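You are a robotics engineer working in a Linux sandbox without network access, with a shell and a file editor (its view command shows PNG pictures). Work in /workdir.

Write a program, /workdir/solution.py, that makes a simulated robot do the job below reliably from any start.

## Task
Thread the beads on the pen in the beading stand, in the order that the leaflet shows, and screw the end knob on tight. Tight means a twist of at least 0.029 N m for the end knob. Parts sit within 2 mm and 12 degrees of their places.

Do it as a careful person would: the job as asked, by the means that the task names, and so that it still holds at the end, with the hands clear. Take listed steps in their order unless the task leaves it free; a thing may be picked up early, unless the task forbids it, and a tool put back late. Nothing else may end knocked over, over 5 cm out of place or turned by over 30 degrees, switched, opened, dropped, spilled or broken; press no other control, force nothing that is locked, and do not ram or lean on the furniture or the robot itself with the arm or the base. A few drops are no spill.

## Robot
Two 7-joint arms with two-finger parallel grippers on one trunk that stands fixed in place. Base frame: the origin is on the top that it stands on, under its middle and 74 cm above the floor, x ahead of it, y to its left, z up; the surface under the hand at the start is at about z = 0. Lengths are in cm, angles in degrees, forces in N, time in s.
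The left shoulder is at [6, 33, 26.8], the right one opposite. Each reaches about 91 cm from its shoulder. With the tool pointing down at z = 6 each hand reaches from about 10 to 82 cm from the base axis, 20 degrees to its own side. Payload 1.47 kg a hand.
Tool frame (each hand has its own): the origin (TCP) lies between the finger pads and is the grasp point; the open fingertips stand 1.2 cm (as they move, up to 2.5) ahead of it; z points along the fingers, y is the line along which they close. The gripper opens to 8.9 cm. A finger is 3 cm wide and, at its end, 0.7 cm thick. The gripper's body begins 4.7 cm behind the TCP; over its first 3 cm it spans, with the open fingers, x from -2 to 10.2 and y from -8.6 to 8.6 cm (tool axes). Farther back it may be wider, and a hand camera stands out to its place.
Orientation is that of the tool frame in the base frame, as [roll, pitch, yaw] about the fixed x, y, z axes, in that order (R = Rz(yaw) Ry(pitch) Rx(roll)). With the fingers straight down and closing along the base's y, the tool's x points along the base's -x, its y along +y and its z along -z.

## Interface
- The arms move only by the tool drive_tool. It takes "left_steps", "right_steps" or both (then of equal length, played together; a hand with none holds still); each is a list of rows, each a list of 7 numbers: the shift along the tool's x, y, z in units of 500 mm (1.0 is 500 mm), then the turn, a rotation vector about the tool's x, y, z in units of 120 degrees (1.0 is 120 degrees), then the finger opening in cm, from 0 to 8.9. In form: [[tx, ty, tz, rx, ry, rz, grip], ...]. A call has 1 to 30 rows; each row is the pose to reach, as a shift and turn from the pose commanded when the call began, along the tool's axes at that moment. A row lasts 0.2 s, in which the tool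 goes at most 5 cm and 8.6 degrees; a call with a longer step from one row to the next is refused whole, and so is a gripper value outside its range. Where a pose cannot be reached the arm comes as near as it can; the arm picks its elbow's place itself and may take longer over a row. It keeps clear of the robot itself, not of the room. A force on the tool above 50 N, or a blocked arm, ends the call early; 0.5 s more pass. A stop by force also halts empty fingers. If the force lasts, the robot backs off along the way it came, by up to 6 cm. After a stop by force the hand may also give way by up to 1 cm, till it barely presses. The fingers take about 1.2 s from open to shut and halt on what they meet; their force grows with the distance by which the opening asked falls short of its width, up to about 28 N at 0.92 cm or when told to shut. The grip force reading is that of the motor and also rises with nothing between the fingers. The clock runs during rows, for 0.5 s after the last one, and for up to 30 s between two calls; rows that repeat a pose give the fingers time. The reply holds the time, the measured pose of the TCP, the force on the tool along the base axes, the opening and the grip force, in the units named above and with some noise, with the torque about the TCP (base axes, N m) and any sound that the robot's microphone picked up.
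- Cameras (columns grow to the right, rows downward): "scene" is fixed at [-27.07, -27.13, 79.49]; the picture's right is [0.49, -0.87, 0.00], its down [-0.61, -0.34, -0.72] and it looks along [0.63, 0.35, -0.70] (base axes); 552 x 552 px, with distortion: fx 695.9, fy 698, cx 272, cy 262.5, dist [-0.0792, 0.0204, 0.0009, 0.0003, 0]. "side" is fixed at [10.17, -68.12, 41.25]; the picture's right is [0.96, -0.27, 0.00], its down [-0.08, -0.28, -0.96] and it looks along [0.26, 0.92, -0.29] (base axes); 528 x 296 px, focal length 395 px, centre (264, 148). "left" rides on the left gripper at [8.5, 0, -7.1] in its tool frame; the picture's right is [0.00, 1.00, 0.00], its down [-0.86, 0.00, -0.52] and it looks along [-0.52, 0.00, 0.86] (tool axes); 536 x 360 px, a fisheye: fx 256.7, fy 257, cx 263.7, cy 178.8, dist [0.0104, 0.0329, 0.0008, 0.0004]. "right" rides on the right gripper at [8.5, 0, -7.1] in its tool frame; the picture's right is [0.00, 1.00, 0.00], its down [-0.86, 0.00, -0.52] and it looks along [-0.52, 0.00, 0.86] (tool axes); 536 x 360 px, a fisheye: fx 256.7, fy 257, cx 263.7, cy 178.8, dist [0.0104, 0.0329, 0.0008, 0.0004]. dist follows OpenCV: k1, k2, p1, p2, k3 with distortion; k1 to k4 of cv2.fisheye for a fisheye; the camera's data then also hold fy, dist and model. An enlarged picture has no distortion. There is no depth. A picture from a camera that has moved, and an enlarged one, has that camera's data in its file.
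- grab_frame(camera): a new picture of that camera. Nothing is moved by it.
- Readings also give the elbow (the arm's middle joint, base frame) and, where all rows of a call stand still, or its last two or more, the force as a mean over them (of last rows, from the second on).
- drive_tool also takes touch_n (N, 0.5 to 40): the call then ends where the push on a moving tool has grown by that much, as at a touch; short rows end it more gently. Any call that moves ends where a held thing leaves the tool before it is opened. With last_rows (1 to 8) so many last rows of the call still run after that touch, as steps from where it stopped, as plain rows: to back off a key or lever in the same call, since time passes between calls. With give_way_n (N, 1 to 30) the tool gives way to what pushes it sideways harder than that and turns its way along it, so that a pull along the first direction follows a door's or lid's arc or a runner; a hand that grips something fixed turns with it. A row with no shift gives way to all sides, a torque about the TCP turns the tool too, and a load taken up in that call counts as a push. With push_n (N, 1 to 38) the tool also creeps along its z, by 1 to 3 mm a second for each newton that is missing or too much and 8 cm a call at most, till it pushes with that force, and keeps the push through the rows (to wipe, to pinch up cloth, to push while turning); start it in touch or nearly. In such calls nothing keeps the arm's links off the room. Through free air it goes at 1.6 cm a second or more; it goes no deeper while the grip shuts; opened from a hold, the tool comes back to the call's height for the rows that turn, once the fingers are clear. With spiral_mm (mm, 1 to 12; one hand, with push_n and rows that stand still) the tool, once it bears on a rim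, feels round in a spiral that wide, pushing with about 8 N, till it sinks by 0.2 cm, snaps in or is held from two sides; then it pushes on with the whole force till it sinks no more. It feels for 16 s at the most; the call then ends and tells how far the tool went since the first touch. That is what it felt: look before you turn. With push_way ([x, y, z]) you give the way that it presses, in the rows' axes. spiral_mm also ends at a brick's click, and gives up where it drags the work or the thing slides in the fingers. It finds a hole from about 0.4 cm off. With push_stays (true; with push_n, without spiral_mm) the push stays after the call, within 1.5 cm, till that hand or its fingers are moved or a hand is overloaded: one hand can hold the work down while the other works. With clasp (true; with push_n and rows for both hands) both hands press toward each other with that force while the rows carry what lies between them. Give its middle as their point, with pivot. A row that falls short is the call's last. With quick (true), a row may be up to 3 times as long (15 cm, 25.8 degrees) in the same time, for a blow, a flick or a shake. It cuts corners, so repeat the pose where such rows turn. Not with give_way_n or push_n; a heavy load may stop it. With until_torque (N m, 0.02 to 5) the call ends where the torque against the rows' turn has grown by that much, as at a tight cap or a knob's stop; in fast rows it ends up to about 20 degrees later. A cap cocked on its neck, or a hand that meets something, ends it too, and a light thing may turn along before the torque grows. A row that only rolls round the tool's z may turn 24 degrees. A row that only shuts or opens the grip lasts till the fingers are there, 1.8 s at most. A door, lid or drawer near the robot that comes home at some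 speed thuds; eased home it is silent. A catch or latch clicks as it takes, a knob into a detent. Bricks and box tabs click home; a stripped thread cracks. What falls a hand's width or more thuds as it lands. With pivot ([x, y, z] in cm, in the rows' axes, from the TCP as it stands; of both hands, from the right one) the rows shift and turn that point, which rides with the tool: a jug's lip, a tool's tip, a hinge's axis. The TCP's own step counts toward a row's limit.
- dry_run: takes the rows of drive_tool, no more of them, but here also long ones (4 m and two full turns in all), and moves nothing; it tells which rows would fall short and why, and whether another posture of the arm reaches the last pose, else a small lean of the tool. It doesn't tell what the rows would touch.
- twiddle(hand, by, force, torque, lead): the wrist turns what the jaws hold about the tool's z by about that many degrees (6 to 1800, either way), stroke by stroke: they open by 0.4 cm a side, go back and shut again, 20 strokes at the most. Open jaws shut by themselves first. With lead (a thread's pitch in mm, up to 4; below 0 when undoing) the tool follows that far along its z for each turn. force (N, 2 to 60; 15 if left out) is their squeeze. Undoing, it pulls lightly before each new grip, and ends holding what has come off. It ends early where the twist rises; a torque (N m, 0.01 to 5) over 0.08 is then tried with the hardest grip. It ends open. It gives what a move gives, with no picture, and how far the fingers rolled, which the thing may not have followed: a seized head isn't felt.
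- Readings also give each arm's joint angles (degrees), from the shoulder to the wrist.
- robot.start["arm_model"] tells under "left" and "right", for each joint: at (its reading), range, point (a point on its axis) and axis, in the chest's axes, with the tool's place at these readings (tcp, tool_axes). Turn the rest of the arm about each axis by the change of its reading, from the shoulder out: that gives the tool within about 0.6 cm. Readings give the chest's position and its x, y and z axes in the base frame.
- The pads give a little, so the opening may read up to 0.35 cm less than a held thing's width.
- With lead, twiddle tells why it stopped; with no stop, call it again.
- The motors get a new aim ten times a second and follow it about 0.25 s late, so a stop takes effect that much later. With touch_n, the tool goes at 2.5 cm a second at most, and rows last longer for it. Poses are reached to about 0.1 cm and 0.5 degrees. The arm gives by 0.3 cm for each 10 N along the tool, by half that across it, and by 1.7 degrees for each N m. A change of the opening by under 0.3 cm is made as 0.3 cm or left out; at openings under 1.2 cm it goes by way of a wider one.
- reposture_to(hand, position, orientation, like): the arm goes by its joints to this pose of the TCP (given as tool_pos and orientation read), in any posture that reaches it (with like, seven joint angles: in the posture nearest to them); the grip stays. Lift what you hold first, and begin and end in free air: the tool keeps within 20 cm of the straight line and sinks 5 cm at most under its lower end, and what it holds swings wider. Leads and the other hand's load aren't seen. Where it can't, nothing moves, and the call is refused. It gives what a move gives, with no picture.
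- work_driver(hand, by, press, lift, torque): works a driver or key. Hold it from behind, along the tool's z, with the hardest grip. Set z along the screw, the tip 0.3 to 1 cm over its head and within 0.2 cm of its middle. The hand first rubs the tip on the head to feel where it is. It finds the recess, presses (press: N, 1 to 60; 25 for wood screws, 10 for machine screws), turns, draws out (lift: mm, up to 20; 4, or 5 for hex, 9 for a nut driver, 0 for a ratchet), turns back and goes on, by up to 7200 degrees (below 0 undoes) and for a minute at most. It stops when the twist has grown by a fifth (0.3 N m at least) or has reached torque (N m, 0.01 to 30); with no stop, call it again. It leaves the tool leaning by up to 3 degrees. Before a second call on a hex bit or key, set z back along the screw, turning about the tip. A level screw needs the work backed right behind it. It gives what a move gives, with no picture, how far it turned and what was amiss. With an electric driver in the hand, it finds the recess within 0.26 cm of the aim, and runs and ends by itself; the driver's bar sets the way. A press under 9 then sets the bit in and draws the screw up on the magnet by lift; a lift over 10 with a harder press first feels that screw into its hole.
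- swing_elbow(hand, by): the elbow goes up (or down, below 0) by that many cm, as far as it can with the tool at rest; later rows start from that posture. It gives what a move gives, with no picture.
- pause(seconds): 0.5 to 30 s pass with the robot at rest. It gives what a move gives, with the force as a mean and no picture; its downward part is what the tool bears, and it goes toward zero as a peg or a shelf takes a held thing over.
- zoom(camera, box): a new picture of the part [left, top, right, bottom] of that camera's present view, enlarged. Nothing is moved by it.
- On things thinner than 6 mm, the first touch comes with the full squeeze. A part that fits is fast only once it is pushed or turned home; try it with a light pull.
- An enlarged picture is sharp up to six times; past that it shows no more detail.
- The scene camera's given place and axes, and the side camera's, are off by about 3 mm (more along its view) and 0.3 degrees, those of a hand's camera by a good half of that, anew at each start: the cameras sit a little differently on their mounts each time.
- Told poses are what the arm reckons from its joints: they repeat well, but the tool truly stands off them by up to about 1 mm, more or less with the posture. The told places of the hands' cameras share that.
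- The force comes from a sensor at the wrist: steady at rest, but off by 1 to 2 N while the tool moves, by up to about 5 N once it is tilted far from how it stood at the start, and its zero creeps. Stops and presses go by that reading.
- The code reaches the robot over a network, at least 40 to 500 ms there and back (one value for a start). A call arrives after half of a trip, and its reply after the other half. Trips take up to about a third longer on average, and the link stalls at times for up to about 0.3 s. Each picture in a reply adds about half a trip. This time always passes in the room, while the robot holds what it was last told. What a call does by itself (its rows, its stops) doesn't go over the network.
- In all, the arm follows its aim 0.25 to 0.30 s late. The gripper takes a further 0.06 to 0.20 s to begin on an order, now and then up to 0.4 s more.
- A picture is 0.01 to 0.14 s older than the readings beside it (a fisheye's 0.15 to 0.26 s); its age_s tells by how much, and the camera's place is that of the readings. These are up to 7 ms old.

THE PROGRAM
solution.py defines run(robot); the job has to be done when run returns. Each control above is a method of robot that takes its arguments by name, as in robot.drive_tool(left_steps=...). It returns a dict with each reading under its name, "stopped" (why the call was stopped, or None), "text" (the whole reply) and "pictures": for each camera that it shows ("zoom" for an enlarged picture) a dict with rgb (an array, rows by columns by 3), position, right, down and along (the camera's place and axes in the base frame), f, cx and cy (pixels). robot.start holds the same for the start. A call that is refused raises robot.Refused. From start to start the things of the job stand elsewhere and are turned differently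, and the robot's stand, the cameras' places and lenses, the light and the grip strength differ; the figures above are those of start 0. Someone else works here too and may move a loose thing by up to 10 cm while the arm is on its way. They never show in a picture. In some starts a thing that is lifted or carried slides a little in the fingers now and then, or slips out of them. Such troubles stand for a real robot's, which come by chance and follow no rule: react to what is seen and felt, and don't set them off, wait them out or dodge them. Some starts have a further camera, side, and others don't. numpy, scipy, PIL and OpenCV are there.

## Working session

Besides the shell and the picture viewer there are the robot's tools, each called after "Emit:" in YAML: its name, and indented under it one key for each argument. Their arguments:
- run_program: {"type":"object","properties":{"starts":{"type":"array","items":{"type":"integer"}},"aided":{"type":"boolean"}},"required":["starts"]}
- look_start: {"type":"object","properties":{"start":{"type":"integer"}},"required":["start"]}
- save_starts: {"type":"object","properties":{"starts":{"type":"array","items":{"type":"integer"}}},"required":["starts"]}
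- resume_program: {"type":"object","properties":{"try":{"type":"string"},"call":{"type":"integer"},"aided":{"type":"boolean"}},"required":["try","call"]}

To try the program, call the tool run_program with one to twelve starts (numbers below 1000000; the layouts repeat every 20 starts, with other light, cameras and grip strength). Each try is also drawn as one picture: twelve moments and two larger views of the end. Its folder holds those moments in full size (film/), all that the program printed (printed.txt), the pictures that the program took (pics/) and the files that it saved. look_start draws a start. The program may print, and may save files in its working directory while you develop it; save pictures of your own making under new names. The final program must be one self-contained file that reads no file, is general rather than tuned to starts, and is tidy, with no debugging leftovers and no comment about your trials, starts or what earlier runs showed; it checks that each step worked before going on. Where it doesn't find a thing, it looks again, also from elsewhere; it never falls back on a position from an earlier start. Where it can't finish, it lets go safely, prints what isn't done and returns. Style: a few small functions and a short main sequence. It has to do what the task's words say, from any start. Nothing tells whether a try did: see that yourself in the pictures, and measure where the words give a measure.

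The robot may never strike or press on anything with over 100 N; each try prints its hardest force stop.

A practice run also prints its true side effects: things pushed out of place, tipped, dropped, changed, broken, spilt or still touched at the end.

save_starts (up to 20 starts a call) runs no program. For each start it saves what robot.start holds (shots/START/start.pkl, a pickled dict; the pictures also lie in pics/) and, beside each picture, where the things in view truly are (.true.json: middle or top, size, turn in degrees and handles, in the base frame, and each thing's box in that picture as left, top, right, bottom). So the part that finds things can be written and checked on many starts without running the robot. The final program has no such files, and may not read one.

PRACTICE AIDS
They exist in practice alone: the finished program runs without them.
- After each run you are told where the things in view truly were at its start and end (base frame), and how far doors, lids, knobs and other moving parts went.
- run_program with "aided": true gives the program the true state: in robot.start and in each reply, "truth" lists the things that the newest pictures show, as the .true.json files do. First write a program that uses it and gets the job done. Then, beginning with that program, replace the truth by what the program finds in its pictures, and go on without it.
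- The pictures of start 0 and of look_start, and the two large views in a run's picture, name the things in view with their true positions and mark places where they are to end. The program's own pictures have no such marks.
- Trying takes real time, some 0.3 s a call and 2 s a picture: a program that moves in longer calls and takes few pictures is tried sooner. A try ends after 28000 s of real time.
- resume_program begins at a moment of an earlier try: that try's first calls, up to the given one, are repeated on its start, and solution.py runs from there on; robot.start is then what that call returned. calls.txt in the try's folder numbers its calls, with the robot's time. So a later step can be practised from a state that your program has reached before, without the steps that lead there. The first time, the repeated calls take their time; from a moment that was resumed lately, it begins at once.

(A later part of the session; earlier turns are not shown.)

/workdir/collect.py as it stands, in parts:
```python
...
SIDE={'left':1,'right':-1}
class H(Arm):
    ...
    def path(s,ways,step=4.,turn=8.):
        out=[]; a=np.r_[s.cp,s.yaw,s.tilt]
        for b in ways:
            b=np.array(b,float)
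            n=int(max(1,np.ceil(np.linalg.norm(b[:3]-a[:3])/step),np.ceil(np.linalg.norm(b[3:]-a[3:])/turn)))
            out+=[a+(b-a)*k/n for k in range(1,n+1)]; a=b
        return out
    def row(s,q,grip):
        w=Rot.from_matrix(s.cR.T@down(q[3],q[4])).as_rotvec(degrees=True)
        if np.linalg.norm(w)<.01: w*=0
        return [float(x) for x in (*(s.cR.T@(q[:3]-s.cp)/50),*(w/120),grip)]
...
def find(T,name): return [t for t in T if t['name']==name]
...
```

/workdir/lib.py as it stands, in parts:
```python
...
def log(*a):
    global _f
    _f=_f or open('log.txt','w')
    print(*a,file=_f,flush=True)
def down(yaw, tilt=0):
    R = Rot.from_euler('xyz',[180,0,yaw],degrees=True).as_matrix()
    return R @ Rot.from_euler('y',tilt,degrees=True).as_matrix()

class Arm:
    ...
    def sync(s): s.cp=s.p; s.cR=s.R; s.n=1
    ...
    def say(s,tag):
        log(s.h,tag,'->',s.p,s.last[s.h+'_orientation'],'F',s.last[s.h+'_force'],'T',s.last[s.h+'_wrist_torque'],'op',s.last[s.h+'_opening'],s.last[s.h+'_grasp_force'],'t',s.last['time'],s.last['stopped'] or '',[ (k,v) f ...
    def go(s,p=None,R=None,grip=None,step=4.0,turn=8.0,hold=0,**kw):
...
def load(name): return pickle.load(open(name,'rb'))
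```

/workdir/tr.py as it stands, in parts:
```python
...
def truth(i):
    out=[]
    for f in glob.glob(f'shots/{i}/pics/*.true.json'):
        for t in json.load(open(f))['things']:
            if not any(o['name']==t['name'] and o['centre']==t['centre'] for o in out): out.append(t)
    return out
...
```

View /workdir/v/a.png

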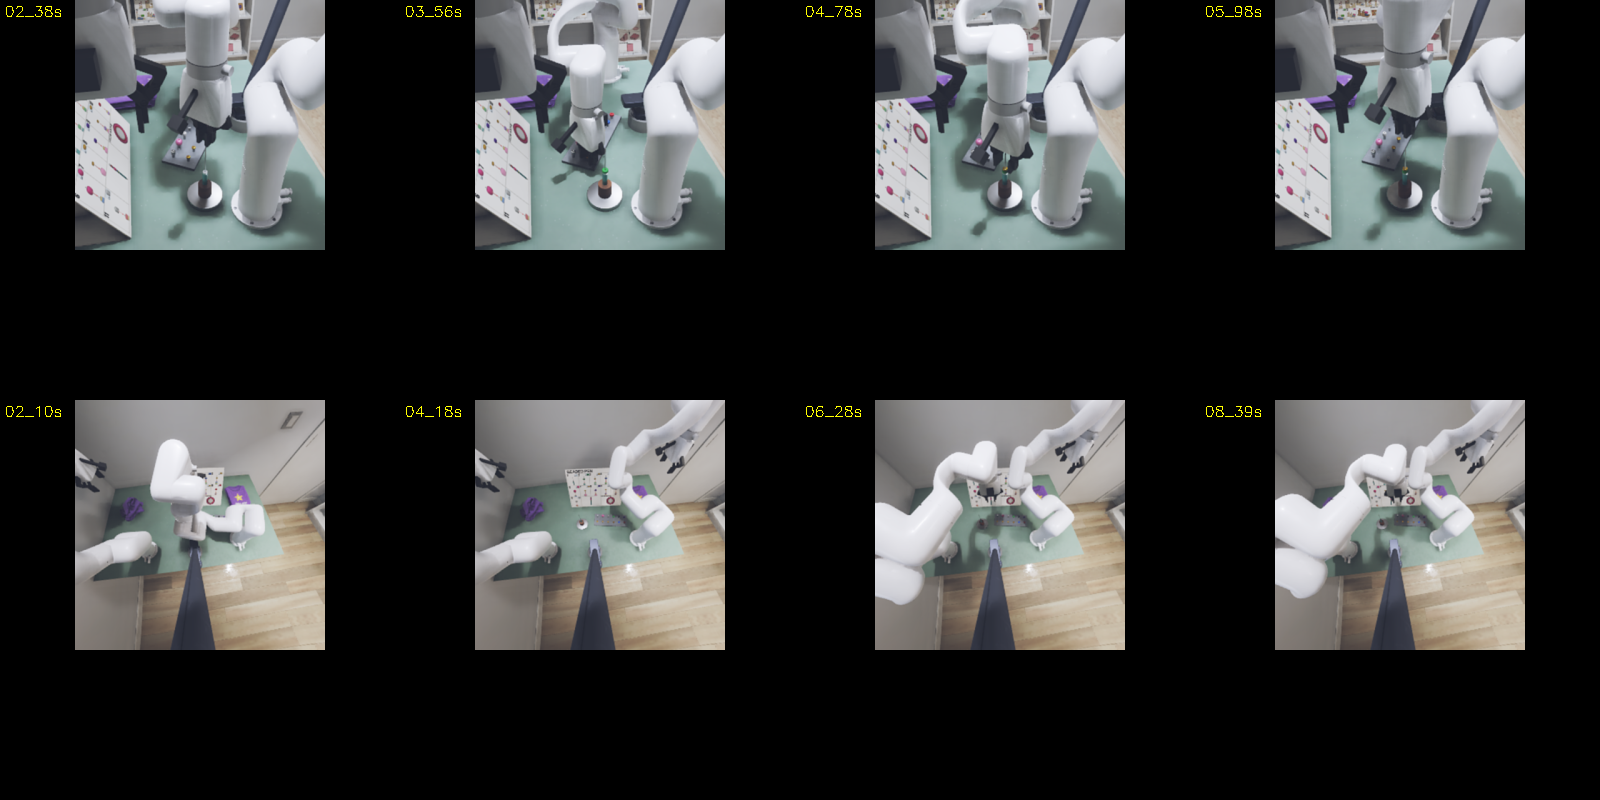

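```bash
cd /workdir; cat >> lib.py <<'E'
def fk(model,q):
    R=np.eye(3); t=np.zeros(3); pts=[]
    for a,p,ax,qi in zip(model['at'],model['point'],model['axis'],q):
        p=np.array(p); pts.append(R@p+t+[0,0,26.8])
        Ri=Rot.from_rotvec(np.array(ax)*(qi-a),degrees=True).as_matrix()
        t=R@(p-Ri@p)+t; R=R@Ri
    return R@model['tcp']+t+[0,0,26.8], R@np.array(model['tool_axes']).T, np.array(pts)
def ray(cam,uv):
    uv=np.atleast_2d(uv).astype(float); K=np.array([[cam['f'],0,cam['cx']],[0,cam.get('fy',cam['f']),cam['cy']],[0,0,1]])
    m=cam.get('model')
    if m=='fisheye': xy=cv2.fisheye.undistortPoints(uv[:,None],K,np.array(cam['dist']))[:,0]
    else: xy=cv2.undistortPoints(uv[:,None],K,np.array(cam['dist']) if m else None)[:,0]
    d=np.c_[xy,np.ones(len(xy))]@np.array([cam['right'],cam['down'],cam['along']]); return d/np.linalg.norm(d,axis=1,keepdims=True)
def at_z(cam,uv,z):
    d=ray(cam,uv); p=np.array(cam['position']); return p+d*((z-p[2])/d[:,2:])
E
python - <<'E'
from lib import *
s=load('shots/0/start.pkl')
print('corner (pen 23,22.5)',at_z(s['pictures']['scene'],np.array([[47,112],[699,322]])*552/700,0))
s12=load('shots/12/start.pkl'); print('table12 (pen 23,7.5)',at_z(s12['pictures']['scene'],np.array([[53,506],[110,250],[487,208],[583,430]])*552/700,0))
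m=s['arm_model']['right']
for q in ([90,-10,-90,100,0,90,0],[90,-15,-100,90,0,90,0],[90,-15,-105,80,-15,100,0],[110,-15,-125,80,-10,100,0],[60,-20,-75,90,-20,90,0],[45,-10,0,100,0,90,0]):
    p,R,pts=fk(m,q); print(q,p,R[:,2],R[:,0],pts[3],pts[4])
    p,R,pts=fk(s['arm_model']['left'],q); print('   L',p,R[:,2],R[:,0],pts[3],pts[4])
E
```

```text
corner (pen 23,22.5) [[ 67.61  86.3    0.  ]
 [ 69.1  -27.2    0.  ]]
table12 (pen 23,7.5) [[-10.55  70.97   0.  ]
 [ 69.11  73.34  -0.  ]
 [ 70.92 -64.98   0.  ]
 [ -9.61 -64.33   0.  ]]
[90, -10, -90, 100, 0, 90, 0] [ 49.52 -33.93  32.09] [-0.17  0.17 -0.97] [ 0.98  0.03 -0.17] [ 11.25 -38.09  55.66] [ 46.33 -38.38  57.32]
   L [49.53 33.94 32.08] [-0.17 -0.17 -0.97] [ 0.98 -0.03 -0.17] [11.25 38.09 55.65] [46.33 38.38 57.32]
[90, -15, -100, 90, 0, 90, 0] [ 52.38 -44.1   36.64] [ 0.    0.26 -0.97] [ 0.98 -0.17 -0.04] [ 11.17 -41.47  54.87] [ 44.91 -49.22  60.82]
   L [52.39 44.11 36.63] [-0.   -0.26 -0.97] [ 0.98  0.17 -0.05] [11.17 41.46 54.87] [44.9  49.22 60.82]
[90, -15, -105, 80, -15, 100, 0] [ 47.83 -55.39  40.54] [-0.07  0.01 -1.  ] [ 0.95 -0.29 -0.07] [ 11.07 -41.9   54.76] [ 42.36 -53.51  65.7 ]
   L [47.83 55.4  40.53] [-0.07 -0.01 -1.  ] [ 0.95  0.29 -0.07] [11.07 41.9  54.75] [42.36 53.51 65.7 ]
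[110, -15, -125, 80, -10, 100, 0] [ 49.77 -52.56  37.11] [-0.14  0.08 -0.99] [ 0.95 -0.27 -0.15] [ 13.63 -41.39  54.33] [ 45.91 -52.48  62.64]
   L [49.78 52.57 37.1 ] [-0.14 -0.08 -0.99] [ 0.95  0.27 -0.15] [13.63 41.39 54.32] [45.9  52.48 62.64]
[60, -20, -75, 90, -20, 90, 0] [ 46.82 -57.66  41.21] [ 0.08 -0.03 -1.  ] [ 0.96 -0.27  0.09] [  6.02 -43.11  54.81] [ 37.52 -54.74  65.12]
   L [46.82 57.67 41.2 ] [ 0.08  0.03 -1.  ] [0.96 0.27 0.09] [ 6.02 43.11 54.8 ] [37.51 54.73 65.12]
[45, -10, 0, 100, 0, 90, 0] [35.65 -3.35 39.65] [ 0.  0. -1.] [0.71 0.71 0.  ] [  6.06 -32.94  56.58] [30.28 -8.72 64.33]
   L [35.66  3.35 39.64] [-0. -0. -1.] [ 0.71 -0.71 -0.  ] [ 6.05 32.94 56.57] [30.27  8.72 64.32]
```

```bash
cd /workdir && ls && cat lib.py && cat collect.py && cat mont.py tr.py last.sh && ls runs
```

```text
__pycache__
collect.py
last.sh
lib.py
mont.py
pics
runs
shots
solution.py
start0
tr.py
v
import numpy as np, cv2, pickle, os
from scipy.spatial.transform import Rotation as Rot
np.set_printoptions(suppress=True,precision=2,linewidth=200)
_f=None
def log(*a):
    global _f
    _f=_f or open('log.txt','w')
    print(*a,file=_f,flush=True)
def down(yaw, tilt=0):
    R = Rot.from_euler('xyz',[180,0,yaw],degrees=True).as_matrix()
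    return R @ Rot.from_euler('y',tilt,degrees=True).as_matrix()

class Arm:
    def __init__(s, robot, hand):
        s.r=robot; s.h=hand; s.last=robot.start; s.grip=min(8.9,robot.start[hand+'_opening']); s.sync(); s.cam=None
    def sync(s): s.cp=s.p; s.cR=s.R; s.n=1
    @property
    def p(s): return np.array(s.last[s.h+'_tool_pos'])
    @property
    def R(s): return Rot.from_euler('xyz',s.last[s.h+'_orientation'],degrees=True).as_matrix()
    def rows(s,p,R,grip,step=4.0,turn=8.0,n=None):
        d=s.cR.T@(np.array(p)-s.cp); w=Rot.from_matrix(s.cR.T@R).as_rotvec(degrees=True)
        if np.linalg.norm(w)<0.01: w=w*0
        n=n or int(max(1,np.ceil(np.linalg.norm(d)/step),np.ceil(np.linalg.norm(w)/turn)))
        return [[float(x) for x in list(d*k/n/50)+list(w*k/n/120)+[grip]] for k in range(1,n+1)]
    def say(s,tag):
        log(s.h,tag,'->',s.p,s.last[s.h+'_orientation'],'F',s.last[s.h+'_force'],'T',s.last[s.h+'_wrist_torque'],'op',s.last[s.h+'_opening'],s.last[s.h+'_grasp_force'],'t',s.last['time'],s.last['stopped'] or '',[ (k,v) for k,v in s.last.items() if not k.startswith(('left','right','chest')) and k not in('text','pictures','truth','time','stopped')] or '')
    def go(s,p=None,R=None,grip=None,step=4.0,turn=8.0,hold=0,**kw):
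        R=s.cR if R is None else R; p=s.cp if p is None else np.array(p,float)
        if grip is not None: s.grip=grip
        rows=s.rows(p,R,s.grip,step,turn)
        assert len(rows)+hold<=30
        rows+= [rows[-1]]*hold
        s.last=s.r.drive_tool(**{s.h+'_steps':rows},**kw)
        if s.last['stopped'] or np.linalg.norm(s.p-p)>0.3 or Rot.from_matrix(s.R.T@R).magnitude()>0.02: s.sync()
        else:
            s.n+=1; s.cp=p+(s.p-p)*max(1/s.n,0.1); s.cR=R
        s.say(f'go {p}')
        return s.last
    def settle(s,p,tol=0.03):
        p=np.array(p,float)
        s.go(p)
        for k in range(10):
            if np.linalg.norm((s.p-p)[:2])<tol: break
            s.go(p+[0,0,0.15*((k+1)%2)])
    def grab(s):
        s.cam=s.r.grab_frame(camera=s.h)['pictures'][s.h]; return s.cam
    def nominal(s):
        c=dict(s.r.start['pictures'][s.h]) if s.h in s.r.start['pictures'] else dict(f=256.7,fy=257.,cx=263.7,cy=178.8,dist=[0.0104, 0.0329, 0.0008, 0.0004],model='fisheye')
        R=s.R
        c.update(position=s.p+R@[8.5,0,-7.05],right=R@[0,1,0],down=R@[-.856,0,-.517],along=R@[-.517,0,.856]); return c
    def zoom(s,P,w=90,tag=None):
        return zoom_at(s.r,s.nominal(),s.h,P,w,tag,dict(p=s.p,R=s.R,op=s.last[s.h+'_opening'],hand=s.h))
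_k=[0]
def zoom_at(robot,cam,name,P,w,tag=None,extra={}):
    u,v=project(cam,P)[0]
    u=np.clip(u,w/2,535-w/2); v=np.clip(v,w/2,359-w/2)
    r=robot.zoom(camera=name,box=[int(u-w/2),int(v-w/2),int(u+w/2),int(v+w/2)])
    c=dict(r['pictures']['zoom'],P=np.array(P),**extra)
    if tag:
        _k[0]+=1; os.makedirs('z',exist_ok=True); save(f'z/{_k[0]:03d}_{tag}',c); cv2.imwrite(f'z/{_k[0]:03d}_{tag}.png',c['rgb'][:,:,::-1])
    return c

def project(cam,P):
    P=np.atleast_2d(P)-np.array(cam['position'])
    q=P@np.array([cam['right'],cam['down'],cam['along']]).T
    x,y=q[:,0]/q[:,2],q[:,1]/q[:,2]
    m=cam.get('model')
    if m=='fisheye':
        k=cam['dist']; r=np.hypot(q[:,0],q[:,1])+1e-12; t=np.arctan2(r,q[:,2])
        td=t*(1+k[0]*t**2+k[1]*t**4+k[2]*t**6+k[3]*t**8)
        x,y=q[:,0]/r*td,q[:,1]/r*td
    elif m=='radial':
        k=cam['dist']; r2=x*x+y*y; g=1+k[0]*r2+k[1]*r2**2+k[4]*r2**3
        x,y=x*g+2*k[2]*x*y+k[3]*(r2+2*x*x), y*g+k[2]*(r2+2*y*y)+2*k[3]*x*y
    return np.stack([cam['cx']+cam['f']*x,cam['cy']+cam.get('fy',cam['f'])*y],1)
def save(name,obj): pickle.dump(obj,open(name+'.pkl','wb'))
def load(name): return pickle.load(open(name,'rb'))
def fk(model,q):
    R=np.eye(3); t=np.zeros(3); pts=[]
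    for a,p,ax,qi in zip(model['at'],model['point'],model['axis'],q):
        p=np.array(p); pts.append(R@p+t+[0,0,26.8])
        Ri=Rot.from_rotvec(np.array(ax)*(qi-a),degrees=True).as_matrix()
        t=R@(p-Ri@p)+t; R=R@Ri
    return R@model['tcp']+t+[0,0,26.8], R@np.array(model['tool_axes']).T, np.array(pts)
def ray(cam,uv):
    uv=np.atleast_2d(uv).astype(float); K=np.array([[cam['f'],0,cam['cx']],[0,cam.get('fy',cam['f']),cam['cy']],[0,0,1]])
    m=cam.get('model')
    if m=='fisheye': xy=cv2.fisheye.undistortPoints(uv[:,None],K,np.array(cam['dist']))[:,0]
    else: xy=cv2.undistortPoints(uv[:,None],K,np.array(cam['dist']) if m else None)[:,0]
    d=np.c_[xy,np.ones(len(xy))]@np.array([cam['right'],cam['down'],cam['along']]); return d/np.linalg.norm(d,axis=1,keepdims=True)
def at_z(cam,uv,z):
    d=ray(cam,uv); p=np.array(cam['position']); return p+d*((z-p[2])/d[:,2:])
import sys; sys.path.insert(0,'/workdir')
from lib import *
import lib
SIDE={'left':1,'right':-1}
class H(Arm):
    def __init__(s,robot,h):
        super().__init__(robot,h); s.yaw=-180*SIDE[h]; s.tilt=0; s.sh=np.array([6,33*SIDE[h]])
    def path(s,ways,step=4.,turn=8.):
        out=[]; a=np.r_[s.cp,s.yaw,s.tilt]
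        for b in ways:
            b=np.array(b,float)
            n=int(max(1,np.ceil(np.linalg.norm(b[:3]-a[:3])/step),np.ceil(np.linalg.norm(b[3:]-a[3:])/turn)))
            out+=[a+(b-a)*k/n for k in range(1,n+1)]; a=b
        return out
    def row(s,q,grip):
        w=Rot.from_matrix(s.cR.T@down(q[3],q[4])).as_rotvec(degrees=True)
        if np.linalg.norm(w)<.01: w*=0
        return [float(x) for x in (*(s.cR.T@(q[:3]-s.cp)/50),*(w/120),grip)]
    def ok(s,ways):
        P=s.path(ways,60,60)
        t=s.r.dry_run(**{s.h+'_steps':[s.row(q,s.grip) for q in P]})['text']
        if 'every row' not in t: log('  dry',np.round(ways[-1],1),t[:150])
        return 'every row' in t
    def mv(s,p,yaw=None,tilt=0,grip=None,step=4.,**kw):
        yaw=s.yaw if yaw is None else yaw
        P=s.path([[*p,yaw,tilt]],step)
        if len(P)>20:
            for q in P[19::20]:
                if q is not P[-1]: s.go(q[:3],down(q[3],q[4]),grip,step)
        r=s.go(p,down(yaw,tilt),grip,step,**kw); s.yaw=yaw; s.tilt=tilt; return r
    def shot(s,tag):
        r=s.r.grab_frame(camera=s.h); c=dict(r['pictures'][s.h],p=s.p,R=s.R,truth=r['truth'],hand=s.h,op=s.last[s.h+'_opening'])
        lib._k[0]+=1; os.makedirs('z',exist_ok=True); save(f'z/{lib._k[0]:03d}_{tag}',c); cv2.imwrite(f'z/{lib._k[0]:03d}_{tag}.png',c['rgb'][:,:,::-1])
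        return r['truth']
    def yaws(s,P,avoid):
        az=np.degrees(np.arctan2(*(np.array(P[:2])-s.sh)[::-1])); out=[]
        for y in range(-240,241,15):
            if abs(y-az)>150: continue
            c=np.array(P[:2])+9*np.array([np.cos(np.radians(y)),np.sin(np.radians(y))])
            cl=min([f(c) for f in avoid]+[9])
            out.append((-cl+abs(y-az)/100,y))
        return [y for _,y in sorted(out)]
def find(T,name): return [t for t in T if t['name']==name]
def run(robot):
    try: run1(robot)
    except Exception:
        import traceback; log('EXC',traceback.format_exc())
def run1(robot):
    L=H(robot,'left'); R=H(robot,'right')
    park=lambda A:(A.mv([*A.cp[:2],40]),A.mv([35,45*SIDE[A.h],40],-90*SIDE[A.h]))
    park(L); R.mv([*R.cp[:2],40])
    R.mv([29,5,40],170,-38); R.shot('leaf'); R.zoom([52,15,13],330,'leafz')
    R.mv([33,0,40],90); R.mv([33,0,40],0); T=R.shot('survey')
    pen=np.array(find(T,'beadable pen')[0]['centre']); lf=find(T,'beading leaflet')[0]
    order=[t for t in T if t['name'] in('disc bead','spacer bead','glitter ball bead','end knob')]
    log('ORDER',[(t['name'],t['centre']) for t in order])
    rr=min(np.linalg.norm(np.array(t['centre'][:2])-R.sh) for t in order); rl=np.linalg.norm(pen[:2]-L.sh)
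    A=R
    if rl>rr: park(R); A=L
    log('HAND',A.h,rr,rl)
    n=np.array([-np.sin(np.radians(lf['yaw'])),np.cos(np.radians(lf['yaw']))])
    bc=np.mean([t['centre'] for t in order],0)
    avoid=[lambda c:np.linalg.norm(c-pen[:2])-3, lambda c:(np.array(lf['centre'][:2])-c)@n-8, lambda c:np.linalg.norm(c-[2,0])-8, lambda c:np.linalg.norm(c-[6,33])-8,lambda c:np.linalg.norm(c-[6,-33])-8]
    def over(P,zs,av):
        for y in A.yaws(P,av):
            if A.ok([[*A.cp[:2],24,A.yaw,0],[P[0],P[1],24,y,0]]+[[P[0],P[1],z,y,0] for z in zs]): break
        else: log('NO YAW')
        A.mv([P[0],P[1],24],y); return y
    A.mv([30,A.cp[1]*.5,38],0); A.mv([bc[0],bc[1],26],0); A.shot('board'); A.zoom(bc,300,'boardz')
    for sy in (1,-1): A.zoom(A.p+A.R@[0,sy*4.6,2],100,'fingeropen')
    A.mv(A.cp,grip=3.2); A.zoom(A.p+A.R@[0,0,2],110,'finger')
    top=9.35; off=np.zeros(2)
    for i,t in enumerate(order):
        P=np.array(t['centre']); h=t['size'][2]; knob=t['name']=='end knob'
        near=lambda T,P:min(find(T,t['name']),key=lambda q:np.linalg.norm(np.array(q['centre'])-P))
        for k in range(3):
            over(P,[4],avoid); A.mv([P[0],P[1],12]); T=A.shot('atpart')
            now=[q for q in T if q['name'] in('disc bead','spacer bead','glitter ball bead','end knob')]
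            Q=np.array(now[i]['centre']) if len(now)==10 else np.array(near(T,P)['centre'])
            if np.linalg.norm(Q-P)<.3: P=Q; break
            log('MOVED part',i,P,Q); d=Q-P; P=Q; A.mv([*A.cp[:2],24]); T=A.shot('moved')
            now=[q for q in T if q['name'] in('disc bead','spacer bead','glitter ball bead','end knob')]
            if len(now)==10: order[i:]=now[i:]; P=np.array(now[i]['centre'])
        for sy in (-2.5,2.5):
            A.mv(np.r_[P[:2],8]+A.cR@[0,sy,0]); A.zoom(P,90,f'part{i}')
        A.mv([P[0],P[1],8]); A.settle([P[0],P[1],4.85 if knob else 4.0],.06); A.mv(A.cp,grip=0)
        A.zoom(P,90,f'grip{i}')
        def inhand(tag):
            q=near(A.last['truth'],A.p-[0,0,1.4]); log('INHAND',i,tag,A.R.T@(q['centre']-A.p),q['tilt'],A.last[A.h+'_opening'],A.last['stopped'] or '')
            return np.linalg.norm(q['centre']-A.p)<3.5
        inhand('grip'); A.mv([P[0],P[1],6],step=.5); inhand('6'); A.mv([P[0],P[1],24]); inhand('24')
        over(pen,[13],avoid[1:]); T=A.shot('atpen'); held=inhand('pen')
        q=np.array(find(T,'beadable pen')[0]['centre'])
        if np.linalg.norm(q-pen)>.3: log('MOVED pen',i,pen,q); pen[:]=q; over(pen,[13],avoid[1:])
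        pen[:]=q
        if not held:
            A.mv(A.cp,grip=3.2); robot.pause(seconds=3); A.mv([30,0,40]); A.shot('lost'); log('LOST',i); A.mv([*bc[:2],26]); continue
        for sy in (-3,3):
            A.mv(np.r_[pen[:2],22.5]+A.cR@[0,sy,0]); A.zoom([*pen[:2],16],100,f'rod{i}')
        A.mv([*pen[:2],21.5]); A.zoom([*pen[:2],18],100,f'over{i}'); inhand('over')
        for d in [(0,0),(.1,0),(-.1,0),(0,.1),(0,-.1),(.1,.1),(-.1,.1),(.1,-.1),(-.1,-.1),(.2,0),(-.2,0),(0,.2),(0,-.2)]:
            xy=pen[:2]+off+d
            A.settle([*xy,20.1 if knob else 19.4],.05)
            A.go([*xy,18.8 if knob else max(13.2,top+2.6)],step=.3,touch_n=2)
            if A.p[2]<(19.45 if knob else 18.3): off+=d; break
            log('MISS',i,A.p); A.go([*xy,20.3])
        A.zoom(A.p-[0,0,2],90,f'on{i}'); inhand('on')
        A.mv(A.cp,grip=3.2); A.mv([*A.cp[:2],22]); A.zoom([*pen[:2],top+h],90,f'after{i}');  A.mv([*A.cp[:2],24]); top+=h-.03*(h>.6)
import sys,cv2,numpy as np,os
def mont(out,files,cols=3,size=536):
    ims=[]
    for f in files:
        im=cv2.imread(f) if isinstance(f,str) else f
        s=size/max(im.shape[:2]); im=cv2.resize(im,None,fx=s,fy=s,interpolation=cv2.INTER_AREA if s<1 else cv2.INTER_CUBIC)
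        c=np.zeros((size,size,3),np.uint8); c[:im.shape[0],:im.shape[1]]=im[:size,:size]
        if isinstance(f,str): cv2.putText(c,os.path.basename(f)[:-4],(4,16),0,0.5,(0,255,255),1)
        ims.append(c)
    while len(ims)%cols: ims.append(np.zeros((size,size,3),np.uint8))
    cv2.imwrite(out,np.vstack([np.hstack(ims[i:i+cols]) for i in range(0,len(ims),cols)]))
if __name__=='__main__': mont(sys.argv[1],sys.argv[4:],int(sys.argv[2]),int(sys.argv[3]))
import json,glob
def truth(i):
    out=[]
    for f in glob.glob(f'shots/{i}/pics/*.true.json'):
        for t in json.load(open(f))['things']:
            if not any(o['name']==t['name'] and o['centre']==t['centre'] for o in out): out.append(t)
    return out
if __name__=='__main__':
  for i in range(20):
    T=truth(i)
    print('---',i)
    s=''
    for t in T:
        if 'bead' in t['name'].split()[-1] or 'knob' in t['name']:
            s+=f"{t['name'][:-5]}{t['size'][0]}x{t['size'][2]} "
        elif t['name'].startswith('bead'): print(' ',t['name'],t['centre'],t['size'],t['yaw'])
        else: print('   o',t['name'],t['centre'],t['size'])
    B=[t for t in T if t['name'].endswith('bead') or 'knob' in t['name']]
    import numpy as np
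    print('  ',np.mean([b['centre'] for b in B],0).round(1),B[0]['yaw'],B[0]['foot_top_z'][0],s)
ls -d /workdir/runs/* | tail -1
002_start0
003_start0
004_start0
005_start0
006_start0
007_start0
008_start0
009_start1
009_start12
009_start15
009_start17
009_start4
009_start8
010_start12
010_start4
```

View /workdir/start0/pics/000_scene.png

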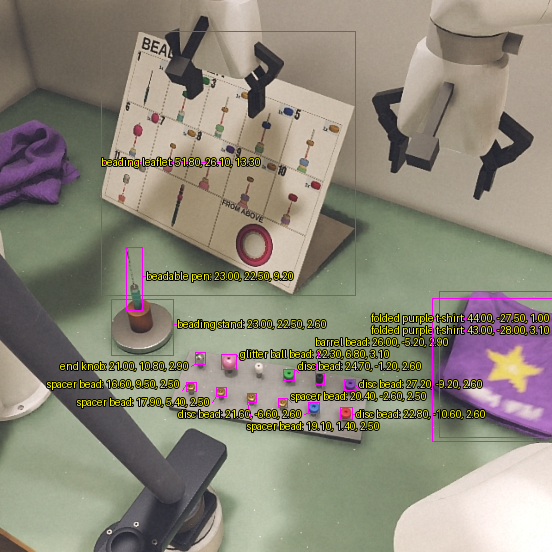

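```bash
cd /workdir && cat > lay.py <<'E'
from tr import truth
import numpy as np,pickle
for i in range(20):
    T=truth(i); f=lambda n:[t for t in T if t['name']==n]
    pen=f('beadable pen'); lf=f('beading leaflet'); B=[t for t in T if t['name'].endswith('bead') or 'knob' in t['name']]
    s=pickle.load(open(f'shots/{i}/start.pkl','rb'))
    kb=f('end knob')
    print(i,'pen',pen[0]['centre'][:2] if pen else None,'board',np.mean([b['centre'] for b in B],0).round(1)[:2],round(B[0]['yaw']),len(B),'knob',kb[0]['centre'][:2] if kb else None,'leaf',lf[0]['centre'][:2],lf[0]['yaw'],'side' in s['pictures'], s['chest position'])
E
python lay.py; python - <<'E'
import pickle
s=pickle.load(open('/workdir/shots/0/start.pkl','rb'))
print(s.keys()); print(s['arm_model'])
for i in range(20):
    s=pickle.load(open(f'/workdir/shots/{i}/start.pkl','rb'))
    print(i,s['left_tool_pos'],s['left_joint angles'],s['right_tool_pos'],s['right_joint angles'])
E
```

```text
0 pen [23.0, 22.5] board [21.8 -0.1] 107 11 knob [21.0, 10.8] leaf [51.8, 26.1] -96.0 True [-0.01, 0.0, 26.8]
1 pen [18.0, 22.5] board [14.   1.9] 76 11 knob [18.8, 10.9] leaf [42.7, 11.2] -69.0 True [0.01, -0.01, 26.8]
2 pen [28.0, 27.5] board [23.4  3.4] 60 12 knob [30.7, 11.3] leaf [55.5, 20.4] -82.0 True [-0.01, 0.01, 26.82]
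3 pen [28.0, 17.5] board [23.6 -5.7] 99 12 knob [24.4, 5.0] leaf [55.1, 17.2] -94.0 True [0.0, -0.01, 26.8]
4 pen [18.0, 27.5] board [17.2  5.3] 60 11 knob [24.3, 12.6] leaf [46.4, 15.6] -90.0 True [0.02, 0.01, 26.81]
5 pen [18.0, 27.5] board [23.   4.8] 76 12 knob [27.8, 14.4] leaf [42.7, 28.9] -90.0 True [0.01, 0.01, 26.8]
6 pen [28.0, 22.5] board [30.6  0.4] 99 12 knob [31.3, 11.1] leaf [55.9, 20.3] -86.0 True [-0.0, -0.02, 26.79]
7 pen [28.0, 22.5] board [33.2 -0.8] 71 12 knob [38.7, 8.4] leaf [56.6, 17.9] -98.0 True [0.0, 0.0, 26.79]
8 pen [18.0, 12.5] board [18.7 -8. ] 120 12 knob [15.4, 2.3] leaf [44.9, 1.6] -93.0 True [-0.0, -0.0, 26.81]
9 pen [18.0, 17.5] board [19.5 -3.7] 97 12 knob [20.6, 7.0] leaf [46.3, 5.4] -97.0 True [0.01, -0.0, 26.82]
10 pen [28.0, 12.5] board [24.7 -7.8] 122 12 knob [21.0, 2.3] leaf [54.0, 15.9] -75.0 True [0.02, -0.01, 26.81]
11 pen [28.0, 17.5] board [22.9 -6.1] 92 12 knob [24.9, 4.5] leaf [54.0, 14.4] -70.0 True [-0.01, -0.0, 26.8]
12 pen [23.0, 7.5] board [ 23.2 -14.7] 80 11 knob [27.4, -5.4] leaf [47.4, -6.3] -95.0 True [0.01, 0.0, 26.8]
13 pen [23.0, 17.5] board [27.5 -3.3] 89 12 knob [30.0, 7.2] leaf [49.1, 13.5] -89.0 True [-0.01, 0.01, 26.79]
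14 pen [23.0, 7.5] board [ 27.4 -12.8] 69 11 knob [33.3, -4.4] leaf [52.1, -0.2] -79.0 True [-0.0, 0.01, 26.8]
15 pen [28.0, 12.5] board [ 23.8 -10.8] 61 11 knob [30.9, -3.4] leaf [56.1, 13.2] -78.0 True [-0.02, 0.0, 26.8]
16 pen [18.0, 7.5] board [ 22.4 -12.2] 92 12 knob [24.4, -1.6] leaf [44.3, -6.6] -79.0 True [-0.0, -0.02, 26.81]
17 pen [13.0, 17.5] board [18.1 -5.1] 75 12 knob [23.0, 4.5] leaf [42.0, 19.3] -87.0 True [-0.01, -0.01, 26.8]
18 pen [28.0, 22.5] board [31.   2.1] 70 12 knob [36.7, 11.2] leaf [56.0, 22.4] -85.0 True [0.01, 0.01, 26.79]
19 pen [18.0, 12.5] board [ 22.5 -11. ] 84 12 knob [25.9, -0.8] leaf [46.0, 2.8] -106.0 True [0.0, -0.01, 26.79]
dict_keys(['stopped', 'text', 'time', 'left_tool_pos', 'left_orientation', 'left_force', 'left_wrist_torque', 'left_opening', 'left_grasp_force', 'left_joint angles', 'left_elbow', 'right_tool_pos', 'right_orientation', 'right_force', 'right_wrist_torque', 'right_opening', 'right_grasp_force', 'right_joint angles', 'right_elbow', 'chest position', 'chest axes', 'pictures', 'arm_model'])
{'left': {'at': [62.99, -21.26, -34.72, 121.01, -12.3, 76.98, -147.08], 'range': [[-175.0, 175.0], [-116.0, 118.0], [-175.0, 175.0], [-3.0, 181.0], [-175.0, 175.0], [-95.0, 178.0], [-175.0, 175.0]], 'point': [[6.0, 33.0, 0.0], [6.0, 33.0, 0.0], [1.17, 42.47, 27.31], [5.66, 40.24, 28.87], [36.0, 22.55, 28.56], [36.0, 22.55, 28.56], [42.39, 18.43, 18.86]], 'axis': [[0.0, 0.0, -1.0], [0.8909, 0.4542, 0.0], [0.1647, -0.3231, -0.9319], [0.4913, 0.8462, -0.2065], [-0.8179, 0.5297, 0.2247], [0.5438, 0.8392, 0.001], [-0.001, -0.0005, 1.0]], 'slides': [False, False, False, False, False, False, False], 'tcp': [42.4, 18.43, 3.88], 'tool_axes': [[-1.0, 0.0004, -0.001], [0.0004, 1.0, 0.0005], [0.001, 0.0005, -1.0]]}, 'right': {'at': [56.1, -23.25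, -18.84, 121.09, -7.42, 81.11, -140.17], 'range': [[-175.0, 175.0], [-116.0, 118.0], [-175.0, 175.0], [-3.0, 181.0], [-175.0, 175.0], [-95.0, 178.0], [-175.0, 175.0]], 'point': [[6.0, -33.0, 0.0], [6.0, -33.0, 0.0], [-0.45, -42.6, 26.92], [3.5, -39.76, 28.89], [31.04, -18.08, 31.19], [31.04, -18.08, 31.19], [36.87, -13.21, 21.49]], 'axis': [[0.0, 0.0, 1.0], [-0.83, 0.5577, 0.0], [-0.2202, -0.3277, 0.9188], [-0.62, 0.7741, 0.1275], [0.7586, 0.633, -0.1544], [-0.6407, 0.7678, -0.0002], [0.0002, 0.0, -1.0]], 'slides': [False, False, False, False, False, False, False], 'tcp': [36.88, -13.21, 6.51], 'tool_axes': [[-1.0, -0.0003, -0.0002], [-0.0003, 1.0, 0.0], [0.0002, 0.0, -1.0]]}}
0 [42.38, 18.46, 30.68] [63.0, -21.3, -34.7, 121.0, -12.3, 77.0, -147.1] [36.87, -13.21, 33.31] [56.1, -23.3, -18.8, 121.1, -7.4, 81.1, -140.2]
1 [35.69, 16.11, 36.12] [47.7, -27.0, -13.5, 119.9, -6.1, 86.5, -144.0] [54.97, -33.02, 35.66] [-65.2, 52.5, 109.7, 88.6, -51.1, 106.4, -144.1]
2 [34.88, 17.81, 33.49] [69.3, -35.7, -29.8, 126.3, -16.9, 85.9, -134.3] [38.75, -5.66, 36.48] [35.2, -9.7, 4.2, 104.9, 0.7, 84.8, -140.8]
3 [38.77, 5.43, 30.84] [33.1, -9.9, 6.4, 114.3, 1.1, 75.5, -140.9] [34.09, -19.36, 39.31] [64.3, -35.0, -24.9, 117.3, -14.1, 94.9, -137.8]
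4 [37.8, 26.76, 33.53] [39.1, -32.8, -20.5, 127.0, -11.0, 84.1, -157.2] [46.23, -2.25, 34.91] [27.3, 5.8, 10.8, 90.2, -1.1, 84.0, -141.8]
5 [45.91, 38.6, 29.59] [-56.3, -20.4, 41.6, 120.6, 13.8, 75.5, 159.8] [38.33, -8.1, 32.13] [45.6, -14.0, -7.0, 116.1, -1.7, 77.8, -140.8]
6 [35.27, 16.98, 36.37] [61.2, -30.8, -23.3, 120.3, -11.7, 88.4, -138.8] [35.47, -16.75, 36.53] [63.9, -30.7, -25.0, 119.6, -12.6, 88.7, -137.6]
7 [36.41, 14.32, 37.0] [60.4, -25.1, -21.7, 115.8, -9.2, 87.7, -139.0] [35.24, -17.15, 33.11] [61.8, -32.2, -24.8, 126.4, -12.9, 83.5, -138.0]
8 [46.24, 0.37, 36.14] [28.3, 9.0, 12.0, 84.3, -1.7, 87.1, -139.7] [30.49, -24.54, 38.61] [59.3, -46.0, -22.3, 124.5, -16.0, 99.1, -139.2]
9 [38.66, 6.39, 33.61] [33.9, -11.3, 4.7, 111.2, 0.9, 80.0, -141.6] [37.91, -26.67, 35.0] [73.6, -44.6, -40.1, 122.7, -27.0, 93.8, -139.3]
10 [31.67, 4.79, 40.18] [40.7, -17.0, 5.6, 105.7, 1.6, 91.3, -133.9] [32.57, -21.81, 38.72] [60.0, -39.6, -22.7, 121.3, -14.4, 95.9, -139.4]
11 [31.85, 3.25, 37.21] [43.8, -15.7, 4.3, 109.5, 1.2, 86.2, -132.1] [35.42, -29.78, 37.16] [74.5, -52.3, -37.6, 121.7, -29.5, 102.2, -137.7]
12 [46.28, -1.07, 30.69] [33.4, 9.6, 7.7, 92.3, -1.3, 78.1, -138.8] [36.48, -52.67, 37.91] [-59.0, -23.2, 20.0, 113.2, 7.7, 88.7, 139.3]
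13 [50.04, 8.88, 29.37] [12.0, 4.7, 17.5, 100.9, -1.5, 74.6, -150.1] [41.98, -19.51, 30.79] [81.5, -30.8, -48.1, 121.5, -22.8, 81.0, -138.5]
14 [38.74, -5.58, 32.26] [45.2, 5.3, 4.7, 95.2, -0.5, 79.5, -130.0] [40.66, -51.35, 33.75] [-67.0, -20.4, 32.2, 115.8, 10.8, 81.9, 142.1]
15 [38.89, -4.79, 33.33] [39.8, 4.4, 9.7, 94.5, -0.8, 81.1, -130.4] [40.46, -52.91, 30.52] [-60.0, -17.7, 25.9, 120.4, 7.9, 75.8, 142.9]
16 [46.17, -3.26, 34.75] [33.2, 13.4, 10.5, 80.9, -2.4, 86.0, -136.3] [35.26, -50.21, 32.58] [-58.3, -29.6, 21.3, 126.4, 10.5, 81.7, 138.9]
17 [38.39, 7.82, 38.5] [39.6, -12.2, -1.5, 104.1, -0.3, 88.1, -141.8] [36.29, -28.67, 37.93] [75.2, -49.1, -38.1, 119.3, -28.4, 101.3, -138.1]
18 [42.59, 17.97, 29.94] [65.6, -20.8, -36.8, 121.5, -12.8, 75.8, -146.2] [43.49, -15.81, 29.31] [84.7, -22.3, -51.3, 119.1, -17.8, 76.0, -139.9]
19 [31.87, -3.53, 40.15] [47.9, -4.3, 6.4, 93.1, 0.5, 91.2, -125.6] [39.55, -42.12, 39.35] [-54.6, -28.1, 28.0, 112.4, 12.8, 92.8, 151.2]
```

```bash
cd /workdir && cat > probe.py <<'E'
import sys; sys.path.insert(0,'/workdir')
from lib import *
from collect import H,find,SIDE
def euler(R): return [float(x) for x in Rot.from_matrix(R).as_euler('xyz',degrees=True)]
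def run(robot):
    try: run1(robot)
    except Exception:
        import traceback; log('EXC',traceback.format_exc())
def run1(robot):
    L=H(robot,'left'); R=H(robot,'right')
    T=robot.start['truth']
    pen=np.array(find(T,'beadable pen')[0]['centre'])
    B=np.array([t['centre'] for t in T if t['name'].endswith('bead') or 'knob' in t['name']])
    c=B.mean(0); far=B[np.argsort(-np.linalg.norm(B-c,axis=1))[:4]]
    def post(A,q):
        p,Rm,pts=fk(robot.start['arm_model'][A.h],q)
        try:
            A.last=robot.reposture_to(hand=A.h,position=[float(x) for x in p],orientation=euler(Rm),like=[float(x) for x in q])
        except robot.Refused as e: log('REFUSED',e)
        A.sync(); A.say('post'); log(A.last[A.h+'_joint angles'],A.last[A.h+'_elbow'])
        A.yaw=np.degrees(np.arctan2(A.R[1,0],A.R[0,0]))
    for A in (L,R): A.go([*A.cp[:2],42])
    PARK=[90,-15,-105,80,-15,100,0]
    PARK=[90,-12,-110,62,-12,75,0]
    post(L,PARK); post(R,PARK)
    for A in (R,L):
        post(A,[45,-25,0,70,0,95,0][:3]+[100,0,105,0]) if 0 else None
        m=1 if A is R else -1
        p=[28,-10*m,40]; az=np.degrees(np.arctan2(p[1]-A.sh[1],p[0]-A.sh[0]))
        A.last=robot.reposture_to(hand=A.h,position=p,orientation=euler(down(0)),like=[m*az,-30,0,110,0,90,m*az]); A.sync(); A.yaw=0; A.say('home'); log(A.last[A.h+'_joint angles'])
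        A.go(grip=3.2)
        for nm,P,z in [('pen',pen,13)]+[('bead',f,4) for f in far]:
            az=np.degrees(np.arctan2(P[1]-A.sh[1],P[0]-A.sh[0])); s=''; why=set()
            for y in range(-240,241,15):
                if abs(y-az)>165: s+=' '; continue
                Pp=A.path([[28,-10*m,26,0,0],[P[0],P[1],24,y,0],[P[0],P[1],z,y,0]],60,60)
                t=robot.dry_run(**{A.h+'_steps':[A.row(q,3.2) for q in Pp]})['text']
                s+='#' if 'every row' in t else '.'
                if 'every row' not in t: why.add(t[:170])
            log(A.h[0],nm.ljust(4),str(P[:2]).ljust(14),f'|{s[:16]}|{s[16:]}|',round(np.linalg.norm(P[:2]-A.sh)))
            if why: log('      ',sorted(why)[0].replace('\n',' '))
        post(A,PARK)
E
cp probe.py solution.py; python - <<'E'
import pickle,sys
sys.path.insert(0,'/workdir')
from lib import *
s=pickle.load(open('/workdir/shots/0/start.pkl','rb'))
for q in ([90,-15,-105,80,-15,100,0],[90,-12,-110,62,-12,75,0],[90,-12,-110,100,-12,80,0],[90,-12,-110,110,-12,70,0],[90,0,-110,110,0,70,0],[90,0,-120,100,0,80,0],[45,-30,0,110,0,90,0]):
    p,R,pts=fk(s['arm_model']['right'],q); print(q,p,Rot.from_matrix(R).as_euler('xyz',degrees=True),pts[3],pts[5])
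E
```

```text
[90, -15, -105, 80, -15, 100, 0] [ 47.83 -55.39  40.54] [179.56   4.16 -17.1 ] [ 11.07 -41.9   54.76] [ 42.36 -53.51  65.7 ]
[90, -12, -110, 62, -12, 75, 0] [ 55.21 -63.52  60.98] [-179.67  -38.35  -25.44] [ 10.93 -40.85  55.1 ] [ 35.94 -54.52  75.62]
[90, -12, -110, 100, -12, 80, 0] [ 49.48 -54.87  29.11] [179.62   3.88 -17.52] [ 10.93 -40.85  55.1 ] [ 43.9  -52.94  54.24]
[90, -12, -110, 110, -12, 70, 0] [ 49.49 -53.06  23.16] [-179.71    3.66  -15.51] [ 10.93 -40.85  55.1 ] [ 43.67 -51.59  48.28]
[90, 0, -110, 110, 0, 70, 0] [ 50.81 -49.31  26.99] [-180.   -0.  -20.] [ 10.93 -34.8   56.11] [ 43.67 -46.71  51.67]
[90, 0, -120, 100, 0, 80, 0] [ 47.5  -56.96  33.11] [-180.   -0.  -30.] [ 10.55 -35.62  56.11] [ 40.93 -53.17  57.79]
[45, -30, 0, 110, 0, 90, 0] [30.07 -8.92 45.4 ] [180.   -10.01  45.  ] [ -1.15 -40.15  54.81] [ 21.76 -17.24  68.39]
```

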